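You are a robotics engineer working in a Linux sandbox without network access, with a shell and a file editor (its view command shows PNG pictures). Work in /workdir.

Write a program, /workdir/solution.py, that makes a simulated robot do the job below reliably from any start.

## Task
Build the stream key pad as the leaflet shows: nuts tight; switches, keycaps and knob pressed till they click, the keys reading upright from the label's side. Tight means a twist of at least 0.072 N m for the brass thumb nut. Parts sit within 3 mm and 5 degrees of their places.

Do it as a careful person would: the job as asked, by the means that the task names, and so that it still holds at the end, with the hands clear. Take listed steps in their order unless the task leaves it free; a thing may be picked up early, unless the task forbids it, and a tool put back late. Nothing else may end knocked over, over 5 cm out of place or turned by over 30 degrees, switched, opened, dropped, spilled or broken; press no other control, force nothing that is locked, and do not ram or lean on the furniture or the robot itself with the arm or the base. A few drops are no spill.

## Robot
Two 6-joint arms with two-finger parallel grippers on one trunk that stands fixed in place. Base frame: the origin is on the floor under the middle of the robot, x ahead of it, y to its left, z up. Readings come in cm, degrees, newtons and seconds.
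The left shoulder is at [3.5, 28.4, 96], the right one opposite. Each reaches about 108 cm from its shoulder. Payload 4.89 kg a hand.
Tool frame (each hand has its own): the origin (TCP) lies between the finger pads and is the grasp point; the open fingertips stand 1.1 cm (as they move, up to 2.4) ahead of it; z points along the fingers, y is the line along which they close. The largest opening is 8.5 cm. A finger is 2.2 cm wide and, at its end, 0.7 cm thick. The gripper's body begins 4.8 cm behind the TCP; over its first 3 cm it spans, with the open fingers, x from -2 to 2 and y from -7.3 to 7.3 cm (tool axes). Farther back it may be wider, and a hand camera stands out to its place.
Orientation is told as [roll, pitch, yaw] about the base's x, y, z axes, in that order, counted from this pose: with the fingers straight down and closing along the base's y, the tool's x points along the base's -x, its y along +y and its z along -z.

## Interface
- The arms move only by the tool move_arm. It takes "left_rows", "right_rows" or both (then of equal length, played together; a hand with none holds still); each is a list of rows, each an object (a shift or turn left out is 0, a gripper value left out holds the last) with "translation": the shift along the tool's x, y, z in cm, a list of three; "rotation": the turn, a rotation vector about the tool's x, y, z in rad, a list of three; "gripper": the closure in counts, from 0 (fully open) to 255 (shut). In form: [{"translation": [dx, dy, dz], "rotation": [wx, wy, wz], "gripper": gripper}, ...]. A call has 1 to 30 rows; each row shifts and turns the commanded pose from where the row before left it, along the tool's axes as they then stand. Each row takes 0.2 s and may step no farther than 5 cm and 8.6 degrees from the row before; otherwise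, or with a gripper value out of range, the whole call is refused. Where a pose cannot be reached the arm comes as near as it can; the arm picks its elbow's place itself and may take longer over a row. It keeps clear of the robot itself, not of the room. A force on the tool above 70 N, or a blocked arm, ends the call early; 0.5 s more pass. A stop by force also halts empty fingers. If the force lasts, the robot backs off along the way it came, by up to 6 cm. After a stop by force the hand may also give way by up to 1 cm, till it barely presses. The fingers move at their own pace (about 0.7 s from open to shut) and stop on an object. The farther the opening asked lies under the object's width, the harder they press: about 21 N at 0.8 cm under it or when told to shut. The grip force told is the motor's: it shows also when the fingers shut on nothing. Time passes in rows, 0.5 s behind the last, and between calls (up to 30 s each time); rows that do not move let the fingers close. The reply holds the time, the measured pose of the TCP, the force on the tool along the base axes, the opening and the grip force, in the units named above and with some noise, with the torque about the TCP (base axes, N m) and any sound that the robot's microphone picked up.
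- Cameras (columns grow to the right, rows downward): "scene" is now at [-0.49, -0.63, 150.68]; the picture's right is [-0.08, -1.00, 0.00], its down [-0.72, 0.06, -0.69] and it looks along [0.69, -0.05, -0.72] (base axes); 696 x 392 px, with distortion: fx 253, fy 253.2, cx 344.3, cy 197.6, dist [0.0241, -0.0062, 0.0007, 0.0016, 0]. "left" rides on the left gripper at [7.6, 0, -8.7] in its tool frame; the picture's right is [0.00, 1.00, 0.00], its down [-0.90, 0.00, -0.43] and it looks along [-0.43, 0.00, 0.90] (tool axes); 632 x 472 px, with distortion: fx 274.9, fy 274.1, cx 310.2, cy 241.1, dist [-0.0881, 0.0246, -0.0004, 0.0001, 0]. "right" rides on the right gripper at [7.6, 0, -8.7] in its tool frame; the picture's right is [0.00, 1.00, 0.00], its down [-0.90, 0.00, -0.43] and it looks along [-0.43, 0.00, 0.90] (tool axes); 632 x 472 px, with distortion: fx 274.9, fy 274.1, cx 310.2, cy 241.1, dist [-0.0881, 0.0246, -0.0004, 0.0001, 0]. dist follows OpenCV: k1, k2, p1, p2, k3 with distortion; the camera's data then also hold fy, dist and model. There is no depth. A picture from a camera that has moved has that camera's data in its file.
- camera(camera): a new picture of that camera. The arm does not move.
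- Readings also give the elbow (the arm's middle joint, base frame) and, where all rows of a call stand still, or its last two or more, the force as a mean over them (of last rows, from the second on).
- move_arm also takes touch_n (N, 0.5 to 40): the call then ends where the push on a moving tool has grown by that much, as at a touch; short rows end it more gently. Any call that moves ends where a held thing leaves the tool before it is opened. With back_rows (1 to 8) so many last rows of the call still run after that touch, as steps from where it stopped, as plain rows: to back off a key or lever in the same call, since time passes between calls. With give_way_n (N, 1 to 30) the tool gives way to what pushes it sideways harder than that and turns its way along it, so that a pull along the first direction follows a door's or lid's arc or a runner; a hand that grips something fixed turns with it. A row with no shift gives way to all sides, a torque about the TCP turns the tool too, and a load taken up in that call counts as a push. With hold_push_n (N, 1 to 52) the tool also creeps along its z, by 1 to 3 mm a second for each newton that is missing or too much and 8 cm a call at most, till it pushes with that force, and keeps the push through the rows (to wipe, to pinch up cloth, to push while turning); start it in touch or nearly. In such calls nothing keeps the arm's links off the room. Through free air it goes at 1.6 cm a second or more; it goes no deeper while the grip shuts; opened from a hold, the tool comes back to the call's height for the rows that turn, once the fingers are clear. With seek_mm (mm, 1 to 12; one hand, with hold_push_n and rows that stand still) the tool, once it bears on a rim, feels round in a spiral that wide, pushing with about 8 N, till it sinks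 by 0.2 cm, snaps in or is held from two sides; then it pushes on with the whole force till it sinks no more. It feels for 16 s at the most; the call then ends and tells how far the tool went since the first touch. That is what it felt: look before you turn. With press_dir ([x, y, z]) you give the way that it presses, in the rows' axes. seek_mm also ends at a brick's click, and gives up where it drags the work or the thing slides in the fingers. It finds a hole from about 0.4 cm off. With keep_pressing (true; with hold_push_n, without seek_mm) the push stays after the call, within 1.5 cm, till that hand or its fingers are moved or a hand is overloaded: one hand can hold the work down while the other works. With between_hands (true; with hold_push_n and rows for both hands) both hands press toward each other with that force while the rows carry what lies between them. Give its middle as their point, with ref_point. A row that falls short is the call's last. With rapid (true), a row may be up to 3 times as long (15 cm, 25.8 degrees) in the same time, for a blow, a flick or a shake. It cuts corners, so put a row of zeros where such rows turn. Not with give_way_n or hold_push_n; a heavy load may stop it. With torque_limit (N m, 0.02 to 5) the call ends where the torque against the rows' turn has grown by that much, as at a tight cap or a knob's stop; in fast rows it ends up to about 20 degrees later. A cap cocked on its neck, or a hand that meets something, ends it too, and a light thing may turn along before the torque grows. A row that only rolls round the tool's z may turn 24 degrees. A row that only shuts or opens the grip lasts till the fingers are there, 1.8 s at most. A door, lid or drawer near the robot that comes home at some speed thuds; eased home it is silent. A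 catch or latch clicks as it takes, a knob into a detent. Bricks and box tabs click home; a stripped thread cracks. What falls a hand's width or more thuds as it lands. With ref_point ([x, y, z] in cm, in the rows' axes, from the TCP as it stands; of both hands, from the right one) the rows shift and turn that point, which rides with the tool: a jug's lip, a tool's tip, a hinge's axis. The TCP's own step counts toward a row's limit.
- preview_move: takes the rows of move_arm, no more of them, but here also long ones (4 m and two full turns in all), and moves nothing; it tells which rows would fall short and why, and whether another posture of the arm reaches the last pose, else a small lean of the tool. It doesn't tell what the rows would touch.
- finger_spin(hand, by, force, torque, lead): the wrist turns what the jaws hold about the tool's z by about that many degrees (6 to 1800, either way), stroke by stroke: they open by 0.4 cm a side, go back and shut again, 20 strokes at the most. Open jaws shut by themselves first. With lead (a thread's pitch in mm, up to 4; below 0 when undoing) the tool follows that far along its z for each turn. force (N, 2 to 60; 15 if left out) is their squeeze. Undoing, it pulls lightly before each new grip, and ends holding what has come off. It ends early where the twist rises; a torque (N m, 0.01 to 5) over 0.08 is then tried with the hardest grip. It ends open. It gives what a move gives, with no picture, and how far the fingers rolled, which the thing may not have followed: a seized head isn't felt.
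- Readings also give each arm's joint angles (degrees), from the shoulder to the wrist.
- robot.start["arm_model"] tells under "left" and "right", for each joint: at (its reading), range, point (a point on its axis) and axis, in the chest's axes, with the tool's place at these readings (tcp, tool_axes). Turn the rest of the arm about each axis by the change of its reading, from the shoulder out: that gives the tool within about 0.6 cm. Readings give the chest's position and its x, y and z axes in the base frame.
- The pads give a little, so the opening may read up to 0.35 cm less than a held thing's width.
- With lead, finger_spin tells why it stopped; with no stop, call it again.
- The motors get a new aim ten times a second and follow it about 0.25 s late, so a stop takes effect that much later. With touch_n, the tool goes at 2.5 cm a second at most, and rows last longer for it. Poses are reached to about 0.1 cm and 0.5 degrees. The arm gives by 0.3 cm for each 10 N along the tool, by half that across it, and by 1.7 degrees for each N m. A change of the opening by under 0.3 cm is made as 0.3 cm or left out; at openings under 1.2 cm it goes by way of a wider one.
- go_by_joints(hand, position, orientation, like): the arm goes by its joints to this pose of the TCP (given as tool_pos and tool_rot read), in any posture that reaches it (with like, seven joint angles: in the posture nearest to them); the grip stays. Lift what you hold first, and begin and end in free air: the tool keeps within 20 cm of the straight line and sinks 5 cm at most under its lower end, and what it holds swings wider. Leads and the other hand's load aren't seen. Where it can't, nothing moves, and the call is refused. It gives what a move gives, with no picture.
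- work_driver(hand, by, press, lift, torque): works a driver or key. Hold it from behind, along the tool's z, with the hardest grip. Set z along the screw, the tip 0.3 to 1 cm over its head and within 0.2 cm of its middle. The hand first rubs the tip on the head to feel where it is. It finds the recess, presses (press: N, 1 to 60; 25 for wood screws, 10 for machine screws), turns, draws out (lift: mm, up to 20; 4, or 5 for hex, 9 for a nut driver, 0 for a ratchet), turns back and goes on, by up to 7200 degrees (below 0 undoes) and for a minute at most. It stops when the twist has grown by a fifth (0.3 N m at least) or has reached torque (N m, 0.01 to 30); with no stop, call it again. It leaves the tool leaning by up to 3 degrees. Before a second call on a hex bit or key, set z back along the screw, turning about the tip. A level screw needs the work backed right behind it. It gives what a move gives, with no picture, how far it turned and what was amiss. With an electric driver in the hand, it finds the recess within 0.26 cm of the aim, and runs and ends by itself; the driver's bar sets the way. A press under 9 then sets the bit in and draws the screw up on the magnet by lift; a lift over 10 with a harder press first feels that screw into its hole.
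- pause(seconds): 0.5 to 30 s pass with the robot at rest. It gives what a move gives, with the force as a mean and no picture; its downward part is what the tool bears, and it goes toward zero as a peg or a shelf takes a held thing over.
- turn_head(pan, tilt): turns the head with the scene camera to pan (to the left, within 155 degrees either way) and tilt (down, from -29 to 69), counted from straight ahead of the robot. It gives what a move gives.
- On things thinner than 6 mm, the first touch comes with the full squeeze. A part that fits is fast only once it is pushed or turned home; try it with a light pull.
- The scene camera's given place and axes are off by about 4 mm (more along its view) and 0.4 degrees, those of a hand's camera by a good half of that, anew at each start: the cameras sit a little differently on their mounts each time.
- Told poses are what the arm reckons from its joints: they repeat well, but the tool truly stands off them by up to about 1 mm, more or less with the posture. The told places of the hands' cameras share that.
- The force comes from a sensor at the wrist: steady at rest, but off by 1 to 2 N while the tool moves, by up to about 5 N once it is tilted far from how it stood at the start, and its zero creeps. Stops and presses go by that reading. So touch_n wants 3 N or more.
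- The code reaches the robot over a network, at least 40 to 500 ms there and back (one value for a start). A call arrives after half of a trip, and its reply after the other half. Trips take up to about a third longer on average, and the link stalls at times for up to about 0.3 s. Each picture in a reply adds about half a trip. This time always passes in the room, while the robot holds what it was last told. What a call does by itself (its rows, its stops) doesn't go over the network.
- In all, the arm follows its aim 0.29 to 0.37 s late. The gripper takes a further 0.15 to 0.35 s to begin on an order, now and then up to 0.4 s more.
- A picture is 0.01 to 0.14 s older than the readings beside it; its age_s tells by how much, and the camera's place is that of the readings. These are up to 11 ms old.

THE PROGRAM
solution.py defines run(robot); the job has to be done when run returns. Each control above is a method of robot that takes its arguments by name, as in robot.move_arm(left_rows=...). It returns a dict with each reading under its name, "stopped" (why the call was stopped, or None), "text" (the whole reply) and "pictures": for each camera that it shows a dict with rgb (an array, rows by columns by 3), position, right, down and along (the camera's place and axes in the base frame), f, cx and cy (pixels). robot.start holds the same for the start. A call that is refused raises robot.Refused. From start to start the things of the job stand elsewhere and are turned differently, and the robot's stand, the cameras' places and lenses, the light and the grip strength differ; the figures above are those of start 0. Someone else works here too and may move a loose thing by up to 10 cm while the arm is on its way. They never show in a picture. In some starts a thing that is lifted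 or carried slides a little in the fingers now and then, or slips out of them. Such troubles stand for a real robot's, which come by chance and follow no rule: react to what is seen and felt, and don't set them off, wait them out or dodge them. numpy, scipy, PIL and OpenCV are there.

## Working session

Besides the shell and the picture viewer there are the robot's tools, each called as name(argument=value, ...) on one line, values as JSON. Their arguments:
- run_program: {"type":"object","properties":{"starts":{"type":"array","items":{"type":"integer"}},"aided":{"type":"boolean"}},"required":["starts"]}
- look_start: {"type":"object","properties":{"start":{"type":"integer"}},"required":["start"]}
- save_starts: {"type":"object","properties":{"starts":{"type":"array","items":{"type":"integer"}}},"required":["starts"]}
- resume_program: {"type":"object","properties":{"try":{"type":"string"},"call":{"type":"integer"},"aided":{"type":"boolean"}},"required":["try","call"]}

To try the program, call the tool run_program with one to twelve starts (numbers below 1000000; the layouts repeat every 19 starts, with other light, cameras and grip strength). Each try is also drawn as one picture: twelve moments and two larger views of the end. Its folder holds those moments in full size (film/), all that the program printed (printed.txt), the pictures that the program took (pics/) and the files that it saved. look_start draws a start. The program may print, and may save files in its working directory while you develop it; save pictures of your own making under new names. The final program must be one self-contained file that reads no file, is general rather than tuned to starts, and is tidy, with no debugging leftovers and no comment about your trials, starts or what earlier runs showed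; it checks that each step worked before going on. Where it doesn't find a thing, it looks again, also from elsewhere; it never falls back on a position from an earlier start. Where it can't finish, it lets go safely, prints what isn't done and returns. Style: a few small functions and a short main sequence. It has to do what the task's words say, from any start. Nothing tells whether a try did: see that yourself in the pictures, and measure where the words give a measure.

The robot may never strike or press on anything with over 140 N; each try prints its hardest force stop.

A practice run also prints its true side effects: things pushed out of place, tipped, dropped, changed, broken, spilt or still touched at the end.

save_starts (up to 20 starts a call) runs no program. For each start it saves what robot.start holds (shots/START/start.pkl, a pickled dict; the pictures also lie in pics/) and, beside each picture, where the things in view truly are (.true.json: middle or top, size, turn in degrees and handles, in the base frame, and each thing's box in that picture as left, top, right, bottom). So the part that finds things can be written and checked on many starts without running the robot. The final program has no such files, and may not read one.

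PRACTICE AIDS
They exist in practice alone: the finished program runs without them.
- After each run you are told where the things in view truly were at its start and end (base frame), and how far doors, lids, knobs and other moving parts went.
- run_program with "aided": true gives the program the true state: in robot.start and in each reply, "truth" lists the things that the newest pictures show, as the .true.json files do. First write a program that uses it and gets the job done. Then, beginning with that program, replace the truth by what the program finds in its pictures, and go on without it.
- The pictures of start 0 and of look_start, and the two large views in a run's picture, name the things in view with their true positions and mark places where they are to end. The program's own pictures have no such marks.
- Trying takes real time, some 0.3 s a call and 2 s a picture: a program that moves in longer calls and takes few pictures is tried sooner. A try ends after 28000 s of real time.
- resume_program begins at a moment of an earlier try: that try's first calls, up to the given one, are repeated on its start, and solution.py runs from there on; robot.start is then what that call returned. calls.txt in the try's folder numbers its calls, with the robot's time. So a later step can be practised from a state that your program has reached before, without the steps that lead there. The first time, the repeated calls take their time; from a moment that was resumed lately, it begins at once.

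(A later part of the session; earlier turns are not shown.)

run_program(starts=[95,96,97,99,100,101,103,104,105,107], aided=true)

```text
start 95: the program ran to its end; ended at 863 s after 463 calls; force stops 0; side effects: none; picture: runs/018_start95/film.png
truly, at the start (base frame, cm): stream pad base middle [79.5, -3.4, 74.2], turned -17.0 degrees; pink foam sheet middle [84.2, 20.1, 73.7], turned -90.0 degrees; green circuit board middle [76.2, 20.1, 74.4], turned -90.0 degrees; silver switch plate middle [68.2, 20.0, 73.7], turned -90.0 degrees; brass thumb nut middle [83.4, -11.8, 73.3], turned -76.0 degrees; brass thumb nut middle [99.4, -25.8, 72.6], turned -15.0 degrees; red pad switch middle [73.2, -16.2, 73.5], turned 133.0 degrees; red pad keycap middle [64.9, 4.1, 73.2], turned 56.0 degrees; blue pad switch middle [68.1, -35.1, 72.8], turned 147.0 degrees; blue pad keycap middle [67.5, -25.0, 73.2], turned 54.0 degrees; yellow pad switch middle [62.6, -9.5, 73.5], turned 128.0 degrees; yellow pad keycap middle [69.1, -11.5, 73.2], turned 38.0 degrees; black volume knob middle [81.2, -23.6, 73.5], turned -9.0 degrees; key pad kit board middle [74.8, -0.4, 72.7], turned -90.0 degrees; folded purple t-shirt middle [97.1, -48.1, 75.1], turned -89.0 degrees; orange t-shirt middle [95.8, 46.9, 74.8], its own corners (two of the hem, then the upper outer ends) [[84.7, 51.5, 72.2], [96.2, 41.1, 72.1], [94.1, 43.0, 73.7], [92.0, 54.9, 72.1]], the middle of its top edge [102.6, 44.6, 72.6], 21% lying open
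truly, at the end (base frame, cm): stream pad base middle [71.8, -2.0, 74.2], turned 0.0 degrees; pink foam sheet middle [71.7, -2.0, 74.3], turned -180.0 degrees; green circuit board middle [71.8, 1.7, 74.7], turned 0.0 degrees; silver switch plate middle [68.2, 20.0, 73.7], turned -90.0 degrees; brass thumb nut middle [83.4, -11.8, 73.3], turned -76.0 degrees; red pad switch middle [73.2, -16.2, 73.5], turned 133.0 degrees; red pad keycap middle [64.8, 4.6, 73.2], turned 58.0 degrees; blue pad keycap middle [67.5, -25.0, 73.2], turned 54.0 degrees; yellow pad switch middle [57.5, -9.7, 72.7], turned -11.0 degrees; yellow pad keycap middle [69.1, -11.5, 73.2], turned 38.0 degrees; black volume knob middle [81.2, -23.6, 73.5], turned -9.0 degrees
practice drop of the foam
practice drop of the circuit board
the circuit board is not where it was seen
the circuit board is not where it was seen
the circuit board is not where it was seen
the circuit board is not where it was seen
the circuit board is not where it was seen
the circuit board is not where it was seen
the circuit board is not where it was seen
not done giving up on the circuit board

start 96: the program ran to its end; ended at 643 s after 393 calls; force stops 0; side effects: none; picture: runs/018_start96/film.png
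truly, at the start (base frame, cm): stream pad base middle [75.4, 6.9, 74.2], turned -3.0 degrees; pink foam sheet middle [89.5, 24.5, 73.7], turned -90.0 degrees; green circuit board middle [81.5, 24.5, 74.4], turned -90.0 degrees; silver switch plate middle [73.5, 24.5, 73.7], turned -90.0 degrees; brass thumb nut middle [103.8, -24.0, 72.6], turned 23.0 degrees; brass thumb nut middle [90.7, -24.1, 73.3], turned -134.0 degrees; red pad switch middle [79.1, -25.7, 73.5], turned 101.0 degrees; red pad keycap middle [74.0, -14.0, 73.2], turned 130.0 degrees; blue pad switch middle [66.3, -23.1, 73.5], turned -12.0 degrees; blue pad keycap middle [67.2, -0.4, 73.2], turned -88.0 degrees; yellow pad switch middle [67.6, -12.7, 73.5], turned 165.0 degrees; yellow pad keycap middle [65.9, 13.6, 73.2], turned -150.0 degrees; black volume knob middle [99.2, -2.8, 72.8], turned -168.0 degrees; key pad kit board middle [80.0, 4.0, 72.7], turned -90.0 degrees; orange t-shirt middle [100.8, 51.8, 74.8], its own corners (two of the hem, then the upper outer ends) [[89.8, 56.5, 72.2], [101.2, 46.1, 72.1], [99.1, 48.0, 73.7], [97.0, 59.9, 72.1]], the middle of its top edge [107.6, 49.6, 72.6], 21% lying open
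truly, at the end (base frame, cm): stream pad base middle [77.0, 5.6, 74.2], turned -45.0 degrees; pink foam sheet middle [77.0, 5.5, 74.3], turned -45.0 degrees; green circuit board middle [77.1, 5.6, 75.4], turned -45.0 degrees; silver switch plate middle [77.1, 5.5, 74.9], turned -45.0 degrees; brass thumb nut middle [103.8, -24.0, 72.6], turned 23.0 degrees; brass thumb nut middle [90.7, -24.1, 73.3], turned -134.0 degrees; red pad switch middle [79.1, -25.7, 73.5], turned 101.0 degrees; red pad keycap middle [74.0, -14.0, 73.2], turned 130.0 degrees; blue pad switch middle [66.3, -23.1, 73.5], turned -12.0 degrees; blue pad keycap middle [67.2, -0.4, 73.2], turned -88.0 degrees; yellow pad switch middle [67.6, -12.7, 73.5], turned 165.0 degrees; yellow pad keycap middle [65.9, 13.6, 73.2], turned -150.0 degrees; black volume knob middle [99.2, -2.8, 72.8], turned -168.0 degrees
practice drop of the foam
the foam has slipped out of the fingers
the foam is not in view
practice drop of the circuit board
practice drop of the plate
done

start 97: the program ran to its end; ended at 768 s after 525 calls; force stops 0; side effects: none; picture: runs/018_start97/film.png
truly, at the start (base frame, cm): stream pad base middle [78.1, 4.5, 74.2], turned -101.0 degrees; pink foam sheet middle [84.5, 29.5, 73.7], turned -90.0 degrees; green circuit board middle [76.5, 29.5, 74.4], turned -90.0 degrees; silver switch plate middle [68.5, 29.5, 73.7], turned -90.0 degrees; brass thumb nut middle [90.7, 8.2, 72.9], turned 2.0 degrees; brass thumb nut middle [85.4, -6.7, 73.3], turned -111.0 degrees; red pad switch middle [58.7, 0.3, 72.7], turned -90.0 degrees; red pad keycap middle [70.1, -8.8, 73.2], turned 115.0 degrees; blue pad switch middle [62.7, -6.7, 73.5], turned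 137.0 degrees; blue pad keycap middle [66.1, 8.2, 73.2], turned -177.0 degrees; yellow pad switch middle [66.7, -14.5, 73.5], turned -125.0 degrees; yellow pad keycap middle [68.6, 11.9, 73.2], turned 100.0 degrees; black volume knob middle [94.1, -4.7, 72.8], turned 48.0 degrees; key pad kit board middle [75.0, 9.0, 72.7], turned -90.0 degrees
truly, at the end (base frame, cm): stream pad base middle [75.1, 3.0, 74.2], turned -90.0 degrees; pink foam sheet middle [75.0, 2.9, 74.3], turned -90.0 degrees; green circuit board middle [75.0, 2.9, 75.4], turned -90.0 degrees; silver switch plate middle [78.1, 2.9, 74.4], turned -90.0 degrees; brass thumb nut middle [85.4, -6.7, 73.3], turned -111.0 degrees; red pad switch middle [58.7, 0.3, 72.7], turned -90.0 degrees; red pad keycap middle [70.1, -8.8, 73.2], turned 115.0 degrees; blue pad switch middle [62.7, -6.7, 73.5], turned 137.0 degrees; blue pad keycap middle [66.1, 8.2, 73.2], turned -177.0 degrees; yellow pad switch middle [66.7, -14.5, 73.5], turned -125.0 degrees; yellow pad keycap middle [68.6, 11.9, 73.2], turned 100.0 degrees; black volume knob middle [94.1, -4.7, 72.8], turned 48.0 degrees
practice drop of the foam
practice drop of the circuit board
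practice drop of the plate
the plate is not where it was seen
the plate is not where it was seen
the plate is not where it was seen
the plate is not where it was seen
the plate is not where it was seen
the plate is not where it was seen
the plate is not where it was seen
not done giving up on the plate

start 99: the program ran to its end; ended at 849 s after 559 calls; force stops 0; side effects: none; picture: runs/018_start99/film.png
truly, at the start (base frame, cm): stream pad base middle [79.3, -14.6, 74.2], turned 0.0 degrees; pink foam sheet middle [89.5, 9.5, 73.7], turned -90.0 degrees; green circuit board middle [81.4, 18.3, 74.0], turned 76.0 degrees; silver switch plate middle [73.5, 9.5, 73.7], turned -90.0 degrees; brass thumb nut middle [100.6, -33.6, 72.6], turned -175.0 degrees; brass thumb nut middle [88.9, -42.5, 72.6], turned 69.0 degrees; red pad switch middle [72.6, -21.6, 73.5], turned -44.0 degrees; red pad keycap middle [63.5, -12.7, 72.5], turned -124.0 degrees; blue pad switch middle [67.6, -20.7, 73.5], turned 38.0 degrees; blue pad keycap middle [63.8, -18.1, 72.8], turned 123.0 degrees; yellow pad switch middle [78.8, -35.8, 73.5], turned 165.0 degrees; yellow pad keycap middle [84.4, -40.2, 73.2], turned -157.0 degrees; black volume knob middle [96.0, -17.0, 73.2], turned 11.0 degrees; key pad kit board middle [80.0, -11.0, 72.7], turned -90.0 degrees
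truly, at the end (base frame, cm): stream pad base middle [75.3, -6.7, 74.2], turned 46.0 degrees; pink foam sheet middle [75.5, -6.7, 74.3], turned 46.0 degrees; green circuit board middle [75.4, -6.6, 75.4], turned 46.0 degrees; silver switch plate middle [75.4, -6.7, 74.9], turned 46.0 degrees; brass thumb nut middle [88.9, -42.5, 72.6], turned 69.0 degrees; red pad switch middle [72.6, -21.6, 73.5], turned -44.0 degrees; red pad keycap middle [63.5, -12.7, 72.5], turned -124.0 degrees; blue pad switch middle [67.6, -20.7, 73.5], turned 38.0 degrees; blue pad keycap middle [63.8, -18.1, 72.8], turned 123.0 degrees; yellow pad switch middle [78.8, -35.8, 73.5], turned 165.0 degrees; yellow pad keycap middle [84.4, -40.2, 73.2], turned -157.0 degrees; black volume knob middle [96.0, -17.0, 73.2], turned 12.0 degrees
practice drop of the foam
the fingers missed the foam
practice drop of the circuit board
the fingers missed the circuit board
the fingers missed the circuit board
the circuit board is not where it was seen
the fingers missed the circuit board
practice drop of the plate
done

start 100: the program ran to its end; ended at 930 s after 585 calls; force stops 0; side effects: none; picture: runs/018_start100/film.png
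truly, at the start (base frame, cm): stream pad base middle [80.4, 3.0, 74.2], turned -17.0 degrees; pink foam sheet middle [84.1, 19.9, 73.7], turned -91.0 degrees; green circuit board middle [76.1, 20.0, 74.4], turned -91.0 degrees; silver switch plate middle [68.1, 20.2, 73.7], turned -91.0 degrees; brass thumb nut middle [98.7, -28.4, 72.6], turned -7.0 degrees; brass thumb nut middle [82.5, -26.9, 73.3], turned -123.0 degrees; red pad switch middle [61.4, -1.7, 73.5], turned -36.0 degrees; red pad keycap middle [67.2, -10.9, 73.2], turned -79.0 degrees; blue pad switch middle [67.4, -5.3, 73.5], turned 48.0 degrees; blue pad keycap middle [60.8, -8.2, 73.2], turned -97.0 degrees; yellow pad switch middle [78.0, -32.4, 72.8], turned -118.0 degrees; yellow pad keycap middle [61.2, -15.0, 73.2], turned -179.0 degrees; black volume knob middle [95.0, -7.8, 72.8], turned 176.0 degrees; orange t-shirt middle [95.8, 46.8, 74.8], its own corners (two of the hem, then the upper outer ends) [[84.8, 51.5, 72.2], [96.2, 41.1, 72.1], [94.1, 43.0, 73.7], [92.0, 54.9, 72.1]], the middle of its top edge [102.6, 44.6, 72.6], 21% lying open; key pad kit board middle [74.3, -0.4, 72.7], turned -91.0 degrees
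truly, at the end (base frame, cm): stream pad base middle [72.8, 2.6, 74.2], turned -15.0 degrees; pink foam sheet middle [72.7, 2.5, 74.3], turned -14.0 degrees; green circuit board middle [66.4, 9.8, 73.6], turned -15.0 degrees; silver switch plate middle [68.1, 20.2, 73.7], turned -91.0 degrees; brass thumb nut middle [98.7, -28.4, 72.6], turned -7.0 degrees; brass thumb nut middle [82.5, -26.9, 73.3], turned -123.0 degrees; red pad switch middle [61.4, -1.7, 73.5], turned -36.0 degrees; red pad keycap middle [67.2, -10.9, 73.2], turned -79.0 degrees; blue pad switch middle [67.4, -5.3, 73.5], turned 48.0 degrees; blue pad keycap middle [60.8, -8.2, 73.2], turned -97.0 degrees; yellow pad switch middle [78.0, -32.4, 72.8], turned -118.0 degrees; yellow pad keycap middle [61.2, -15.0, 73.2], turned -179.0 degrees; black volume knob middle [95.0, -7.8, 72.8], turned 176.0 degrees
practice drop of the foam
the foam has slipped out of the fingers
practice drop of the circuit board
the fingers missed the circuit board
the fingers missed the circuit board
the fingers missed the circuit board
the fingers missed the circuit board
the fingers missed the circuit board
the fingers missed the circuit board
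the fingers missed the circuit board
not done giving up on the circuit board

start 101: the program ran to its end; ended at 655 s after 423 calls; force stops 0; side effects: none; picture: runs/018_start101/film.png
truly, at the start (base frame, cm): stream pad base middle [73.5, 1.9, 74.2], turned 33.0 degrees; pink foam sheet middle [83.6, 20.3, 73.7], turned -89.0 degrees; green circuit board middle [75.6, 20.2, 74.4], turned -89.0 degrees; silver switch plate middle [67.6, 20.1, 73.7], turned -89.0 degrees; brass thumb nut middle [86.8, -29.8, 73.3], turned 135.0 degrees; brass thumb nut middle [82.9, -12.5, 73.3], turned -80.0 degrees; red pad switch middle [66.1, -10.8, 73.5], turned -63.0 degrees; red pad keycap middle [61.0, -22.3, 73.2], turned -114.0 degrees; blue pad switch middle [75.3, -32.1, 72.8], turned -24.0 degrees; blue pad keycap middle [62.2, -18.2, 73.2], turned -16.0 degrees; yellow pad switch middle [65.7, -23.5, 73.5], turned 39.0 degrees; yellow pad keycap middle [60.1, 10.0, 73.2], turned 148.0 degrees; black volume knob middle [88.6, -11.9, 73.5], turned -74.0 degrees; key pad kit board middle [74.5, -0.3, 72.7], turned -89.0 degrees
truly, at the end (base frame, cm): stream pad base middle [73.5, 1.9, 74.2], turned 33.0 degrees; pink foam sheet middle [82.0, 11.3, 73.8], turned 20.0 degrees; green circuit board middle [76.0, 20.5, 74.4], turned -85.0 degrees; silver switch plate middle [67.7, 20.1, 73.7], turned -89.0 degrees; brass thumb nut middle [86.8, -29.8, 73.3], turned 135.0 degrees; brass thumb nut middle [82.9, -12.5, 73.3], turned -80.0 degrees; red pad switch middle [66.2, -10.8, 73.5], turned -63.0 degrees; red pad keycap middle [61.0, -22.3, 73.2], turned -114.0 degrees; blue pad switch middle [75.3, -32.1, 72.8], turned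 -24.0 degrees; blue pad keycap middle [62.2, -18.2, 73.2], turned -16.0 degrees; yellow pad switch middle [65.7, -23.5, 73.5], turned 39.0 degrees; yellow pad keycap middle [60.1, 10.0, 73.2], turned 148.0 degrees; black volume knob middle [88.6, -11.9, 73.5], turned -74.0 degrees
practice drop of the foam
something is in the way of the foam
the fingers missed the foam
something is in the way of the foam
something is in the way of the foam
something is in the way of the foam
something is in the way of the foam
the foam has slipped out of the fingers
not done giving up on the foam

start 103: the program ran to its end; ended at 801 s after 558 calls; force stops 0; side effects: none; picture: runs/018_start103/film.png
truly, at the start (base frame, cm): stream pad base middle [72.4, 7.6, 74.2], turned -155.0 degrees; pink foam sheet middle [86.2, 23.4, 73.7], turned -91.0 degrees; green circuit board middle [78.2, 23.5, 74.4], turned -91.0 degrees; silver switch plate middle [70.2, 23.6, 73.7], turned -91.0 degrees; brass thumb nut middle [81.9, -23.5, 73.3], turned -178.0 degrees; brass thumb nut middle [86.3, -12.2, 73.3], turned 116.0 degrees; red pad switch middle [72.9, -17.3, 73.5], turned 112.0 degrees; red pad keycap middle [78.8, -11.6, 73.2], turned 57.0 degrees; blue pad switch middle [68.7, -31.2, 72.8], turned 65.0 degrees; blue pad keycap middle [76.7, -27.5, 72.9], turned 88.0 degrees; yellow pad switch middle [61.7, -7.2, 73.5], turned 59.0 degrees; yellow pad keycap middle [66.9, -7.1, 73.2], turned 141.0 degrees; black volume knob middle [91.0, -19.0, 73.5], turned 158.0 degrees; folded purple t-shirt middle [97.0, -48.2, 75.1], turned -89.0 degrees; folded purple t-shirt middle [96.4, -47.6, 73.0], turned -91.0 degrees; key pad kit board middle [76.4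, 3.0, 72.7], turned -91.0 degrees
truly, at the end (base frame, cm): stream pad base middle [72.3, 7.8, 74.2], turned -154.0 degrees; pink foam sheet middle [72.2, 7.8, 74.3], turned 26.0 degrees; green circuit board middle [72.3, 7.8, 75.4], turned -154.0 degrees; silver switch plate middle [72.3, 7.8, 74.9], turned -155.0 degrees; brass thumb nut middle [81.9, -23.5, 73.3], turned -178.0 degrees; red pad keycap middle [78.8, -11.6, 73.2], turned 57.0 degrees; blue pad switch middle [68.7, -31.2, 72.8], turned 65.0 degrees; blue pad keycap middle [76.7, -27.5, 72.9], turned 89.0 degrees; yellow pad switch middle [61.7, -7.2, 73.5], turned 59.0 degrees; yellow pad keycap middle [66.9, -7.1, 73.2], turned 141.0 degrees; black volume knob middle [91.0, -19.0, 73.5], turned 158.0 degrees
practice drop of the foam
something is in the way of the foam
something is in the way of the foam
something is in the way of the foam
practice drop of the circuit board
the circuit board is not where it was seen
the plate is not where it was seen
practice drop of the plate
the plate has slipped out of the fingers
done

start 104: the program ran to its end; ended at 428 s after 250 calls; force stops 0; side effects: none; picture: runs/018_start104/film.png
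truly, at the start (base frame, cm): stream pad base middle [75.4, -2.1, 74.2], turned 90.0 degrees; pink foam sheet middle [82.7, 20.9, 73.7], turned -89.0 degrees; green circuit board middle [74.7, 20.8, 74.4], turned -89.0 degrees; silver switch plate middle [66.7, 20.7, 73.7], turned -89.0 degrees; brass thumb nut middle [94.0, -17.9, 72.6], turned -34.0 degrees; brass thumb nut middle [90.8, -27.3, 72.6], turned -131.0 degrees; red pad switch middle [64.3, 5.9, 73.5], turned -100.0 degrees; red pad keycap middle [73.1, -20.0, 73.2], turned 176.0 degrees; blue pad switch middle [63.2, -7.6, 73.5], turned 27.0 degrees; blue pad keycap middle [59.3, -15.0, 73.2], turned -117.0 degrees; yellow pad switch middle [68.0, -23.1, 73.5], turned 54.0 degrees; yellow pad keycap middle [67.8, -5.1, 73.2], turned -3.0 degrees; black volume knob middle [87.6, -2.6, 73.5], turned 35.0 degrees; key pad kit board middle [73.5, 0.2, 72.7], turned -89.0 degrees
truly, at the end (base frame, cm): stream pad base middle [75.4, -2.1, 74.2], turned 90.0 degrees; pink foam sheet middle [76.8, -2.2, 76.5], turned -92.0 degrees; green circuit board middle [74.7, 20.8, 74.4], turned -89.0 degrees; silver switch plate middle [66.7, 20.7, 73.7], turned -89.0 degrees; brass thumb nut middle [94.0, -17.9, 72.6], turned -34.0 degrees; brass thumb nut middle [90.8, -27.3, 72.6], turned -131.0 degrees; red pad switch middle [64.3, 5.9, 73.5], turned -100.0 degrees; red pad keycap middle [73.1, -20.0, 73.2], turned 176.0 degrees; blue pad switch middle [63.2, -7.6, 73.5], turned 27.0 degrees; blue pad keycap middle [59.3, -14.9, 73.2], turned -117.0 degrees; yellow pad switch middle [68.0, -23.1, 73.5], turned 54.0 degrees; yellow pad keycap middle [67.8, -5.1, 73.2], turned -3.0 degrees; black volume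 knob middle [87.6, -2.6, 73.5], turned 35.0 degrees
practice drop of the foam
the fingers missed the foam
the foam is not in view
the foam is not in view
the foam is not in view
the foam is not in view
the foam is not in view
the foam is not in view
not done giving up on the foam

start 105: the program ran to its end; ended at 862 s after 589 calls; force stops 0; side effects: none; picture: runs/018_start105/film.png
truly, at the start (base frame, cm): stream pad base middle [92.0, 10.0, 74.1], turned 178.0 degrees; pink foam sheet middle [89.5, 29.5, 73.7], turned -90.0 degrees; green circuit board middle [81.5, 29.5, 74.4], turned -90.0 degrees; silver switch plate middle [73.5, 29.5, 73.7], turned -90.0 degrees; brass thumb nut middle [95.7, 17.8, 72.9], turned 25.0 degrees; brass thumb nut middle [85.4, -16.1, 73.3], turned 48.0 degrees; red pad switch middle [69.0, -5.6, 73.5], turned -149.0 degrees; red pad keycap middle [72.6, 6.0, 73.2], turned 122.0 degrees; blue pad switch middle [65.2, 2.4, 73.5], turned 124.0 degrees; blue pad keycap middle [74.0, 1.0, 73.2], turned -133.0 degrees; yellow pad switch middle [68.0, -17.3, 73.5], turned 116.0 degrees; yellow pad keycap middle [63.7, 21.0, 72.5], turned 21.0 degrees; black volume knob middle [104.1, -18.6, 72.8], turned -92.0 degrees; folded purple t-shirt middle [102.0, -38.2, 75.1], turned -89.0 degrees; folded purple t-shirt middle [101.4, -37.6, 73.0], turned -91.0 degrees
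truly, at the end (base frame, cm): stream pad base middle [75.6, -7.4, 74.2], turned -136.0 degrees; pink foam sheet middle [75.6, -7.3, 74.3], turned -135.0 degrees; green circuit board middle [83.1, -8.2, 73.6], turned -139.0 degrees; silver switch plate middle [73.5, 29.5, 73.7], turned -90.0 degrees; brass thumb nut middle [95.7, 17.7, 72.9], turned 26.0 degrees; brass thumb nut middle [85.4, -16.2, 73.3], turned 48.0 degrees; red pad switch middle [69.0, -5.6, 73.5], turned -149.0 degrees; red pad keycap middle [72.6, 6.0, 73.2], turned 122.0 degrees; blue pad switch middle [65.2, 2.4, 73.5], turned 124.0 degrees; blue pad keycap middle [74.0, 1.0, 73.2], turned -133.0 degrees; yellow pad switch middle [68.0, -17.3, 73.5], turned 116.0 degrees; yellow pad keycap middle [63.7, 21.0, 72.5], turned 21.0 degrees; black volume knob middle [104.1, -18.6, 72.8], turned -92.0 degrees
practice drop of the foam
the fingers missed the foam
the fingers missed the foam
practice drop of the circuit board
the fingers missed the circuit board
the fingers missed the circuit board
the fingers missed the circuit board
the fingers missed the circuit board
the fingers missed the circuit board
the fingers missed the circuit board
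the fingers missed the circuit board
not done giving up on the circuit board

start 107: the program ran to its end; ended at 839 s after 449 calls; force stops 0; side effects: none; picture: runs/018_start107/film.png
truly, at the start (base frame, cm): stream pad base middle [79.7, -5.6, 74.2], turned 71.0 degrees; pink foam sheet middle [88.4, 13.6, 73.7], turned -88.0 degrees; green circuit board middle [80.5, 13.3, 74.4], turned -88.0 degrees; silver switch plate middle [72.5, 13.0, 73.7], turned -88.0 degrees; brass thumb nut middle [100.2, -5.3, 72.6], turned 106.0 degrees; red pad switch middle [72.0, -18.7, 73.5], turned -23.0 degrees; red pad keycap middle [69.6, -13.2, 73.2], turned -73.0 degrees; blue pad switch middle [68.2, -24.4, 73.5], turned -78.0 degrees; blue pad keycap middle [69.0, -1.1, 73.2], turned 139.0 degrees; yellow pad switch middle [69.1, -34.4, 73.5], turned -106.0 degrees; yellow pad keycap middle [63.7, -6.4, 72.8], turned 164.0 degrees; black volume knob middle [95.3, -23.9, 73.5], turned -178.0 degrees
truly, at the end (base frame, cm): stream pad base middle [79.7, -5.6, 74.2], turned 71.0 degrees; pink foam sheet middle [79.8, -5.7, 74.3], turned -109.0 degrees; green circuit board middle [69.9, -16.0, 73.6], turned 68.0 degrees; silver switch plate middle [72.5, 13.0, 73.7], turned -88.0 degrees; brass thumb nut middle [100.2, -5.3, 72.6], turned 106.0 degrees; brass thumb nut middle [92.7, -12.2, 73.3], turned -53.0 degrees; red pad keycap middle [67.5, -12.8, 73.2], turned -111.0 degrees; blue pad keycap middle [69.0, -1.1, 73.2], turned 139.0 degrees; yellow pad switch middle [69.1, -34.4, 73.5], turned -106.0 degrees; yellow pad keycap middle [63.7, -6.4, 72.8], turned 165.0 degrees; black volume knob middle [95.3, -23.9, 73.5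], turned -178.0 degrees
practice drop of the foam
practice drop of the circuit board
the circuit board is not where it was seen
something is in the way of the circuit board
something is in the way of the circuit board
something is in the way of the circuit board
the fingers missed the circuit board
the fingers missed the circuit board
something is in the way of the circuit board
not done giving up on the circuit board
```

```bash
cd /workdir && ls && wc -l src/*.py && cat tools/mk.sh && cat scratch/drop.py && cat tools/trace.py
```

```text
pics
runs
scratch
shots
solution.py
src
start0
tools
   82 src/a_head.py
  113 src/b_models.py
  215 src/c_vision.py
  238 src/d_find.py
  126 src/e_hand.py
   48 src/f_look.py
  122 src/g_bench.py
  180 src/h_plan.py
  389 src/i_job.py
 1513 total
#!/bin/bash
# solution.py with tracing; an optional experiment file replaces run()
cd /workdir
cat src/[a-y]_*.py $1 tools/trace.py > solution.py
python3 -c "import solution"

_DROPPED, _RNG = set(), []
_lower = lower_onto_seat
def lower_onto_seat(bench, hand):
    part = hand.hold.part
    if not _RNG: _RNG.append(np.random.default_rng(int(1000 * abs(bench.hands[0].robot.start['left_tool_pos'][0] + bench.pad[0, 3]))))
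    rng = _RNG[0]
    if part not in _DROPPED and (_DROPPED.add(part) or DROPS(part, rng)):
        goal = bench.seat(part, hand.hold.turn) @ inv(hand.hold.grip); goal = raised(goal, HOVER - goal[2, 3]); u = rng.random()
        first = pose(5 * bench.pad[:3, 1]) @ goal
        if u < 0.4:
            way = hand.path(hand.pose, first, 1.0); at = way[-1 - int(rng.random() * min(len(way), 12))]
        else:
            at = pose(rng.uniform(-5.3, 5.3) * bench.pad[:3, 1]) @ goal
        hand.move(at if hand.reaches(at) else goal)
        log('DROP', title(part), untwist(inv(goal) @ hand.pose) * K)
        hand.hold = None; hand.set_opening(hand.opening + 2.0)
        raise Failed(f'practice drop of the {title(part)}')
    return _lower(bench, hand)


# ---- development tracing (not part of the final program)
import pickle as _pk, time as _tm
_LOG, _SHOTS = [], []
K = np.array([1, 1, 1, 57.3, 57.3, 57.3])
def log(*a):
    _LOG.append(' '.join(f'{x:.2f}' if isinstance(x, (float, np.floating)) else str(np.round(x, 2).tolist()) if isinstance(x, np.ndarray) else str(x) for x in a))
def sh(T):
    return f'{np.round(T[:3,3],2).tolist()} y{yaw_of(T):.1f} t{tilt_of(T):.1f}'
_N = [0]
class _Robot:
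    def __init__(s, r): s._r = r; s.start = r.start; s.Refused = r.Refused
    def __getattr__(s, n):
        def f(**k):
            r = getattr(s._r, n)(**k); _N[0] += 1
            if n == 'camera':
                _LOG.append(f'  #{_N[0]} shot {len(_SHOTS)}')
                return r
            h = k.get('hand') or ('left' if 'left_rows' in k else 'right')
            known = ('clock', 'left_', 'right_', 'chest', 'head pan', 'left joints', 'right joints')
            extra = ' / '.join(l for l in r['text'].split('\n') if not l.startswith(known)).replace('the force on the tool changed by as much as was asked; the commanded pose now lies on the row\'s line, as far along as the tool got', 'touch')
            o = {a: b for a, b in k.items() if not a.endswith('rows') and a != 'hand'}
            if 'clock' in r:
                _LOG.append(f"  #{_N[0]} {r['clock']} {h[0]} {'' if n == 'move_arm' else n}{o or ''} {r[h+'_tool_pos']} {r[h+'_tool_rot']} F{r[h+'_contact_force']} Tz{r[h+'_wrist_torque'][2]} w{r[h+'_gripper_width']} {r[h+'_finger_force']} {extra}".replace(', ', ','))
            return r
        return f
_look = Hand.look
def _traced_look(self):
    pic = {}
    cam = self.robot.camera
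    def grab(**k):
        r = cam(**k); pic.update(r['pictures'][self.side]); pic['truth'] = r.get('truth'); return r
    self.robot.__dict__['camera'] = grab
    try: v = _look(self)
    finally: del self.robot.__dict__['camera']
    v.index = len(_SHOTS)
    _SHOTS.append(dict(pic={k: x for k, x in pic.items() if k != 'rgb'}, call=_N[0], side=self.side, opening=self.opening, err=self.mount_error.copy(), gain=self.gain.copy(), fits=[],
                       png=cv2.imencode('.jpg', pic['rgb'], [cv2.IMWRITE_JPEG_QUALITY, 97, cv2.IMWRITE_JPEG_SAMPLING_FACTOR, cv2.IMWRITE_JPEG_SAMPLING_FACTOR_444])[1].tobytes()))
    return v
Hand.look = _traced_look
_fit = fit
def fit(shape, T, views, *a, **k):
    T1, q = _fit(shape, T, views, *a, **k)
    name = [n for n, s in SHAPES.items() if s is shape]
    for v in views:
        if hasattr(v, 'index'): f = _SHOTS[v.index]['fits']; f.append((name[0] if name else tuple(shape), T1, q)); del f[:-2]
    return T1, q
_fit_small = fit_small
def fit_small(part, at, views):
    T, q = _fit_small(part, at, views)
    log('  small', title(part), sh(T), q)
    if q > 0.6:
        for v in views: _SHOTS[v.index]['fits'] = [(part.kind, T, q)]
    return T, q
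DEV_SECURE = lambda part: False
_STATES = []
_persist = persist
def persist(bench, step, part):
    if bench.picture is not None:
        st = {k: v for k, v in bench.__dict__.items() if k not in ('hands', 'working')}
        st['picture'] = bench.picture.clip(0, 255).round().astype(np.uint8)
        for k in ('loose', 'homes', 'grasps'): st[k] = {tuple(p): v for p, v in st[k].items()}
        st['mounted'] = [tuple(p) for p in st['mounted']]
        hs = [{k: h.__dict__[k] for k in ('mount_error', 'gain', 'offset', 'calibrated')} for h in bench.hands]
        _STATES.append(dict(call=_N[0], step=STEPS.index((step, part)), state=_pk.dumps((st, hs, bench.hands.index(bench.working)))))
    log('STEP', STEPS.index((step, part)), title(part), 'call', _N[0], 'clock', bench.working.reply['clock'] if bench.working else 0)
    return _persist(bench, step, part)
_run = run
def run(robot):
    t = _tm.time()
    try: _run(_Robot(robot))
    except Exception:
        import traceback; _LOG.append(traceback.format_exc()); print(traceback.format_exc()[-600:])
    finally:
        _LOG.append(f'real {_tm.time() - t:.0f}')
        open('log.txt', 'w').write('\n'.join(_LOG) + '\n'); _pk.dump(_SHOTS, open('shots.pkl', 'wb')); _pk.dump(_STATES, open('states.pkl', 'wb'))
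```

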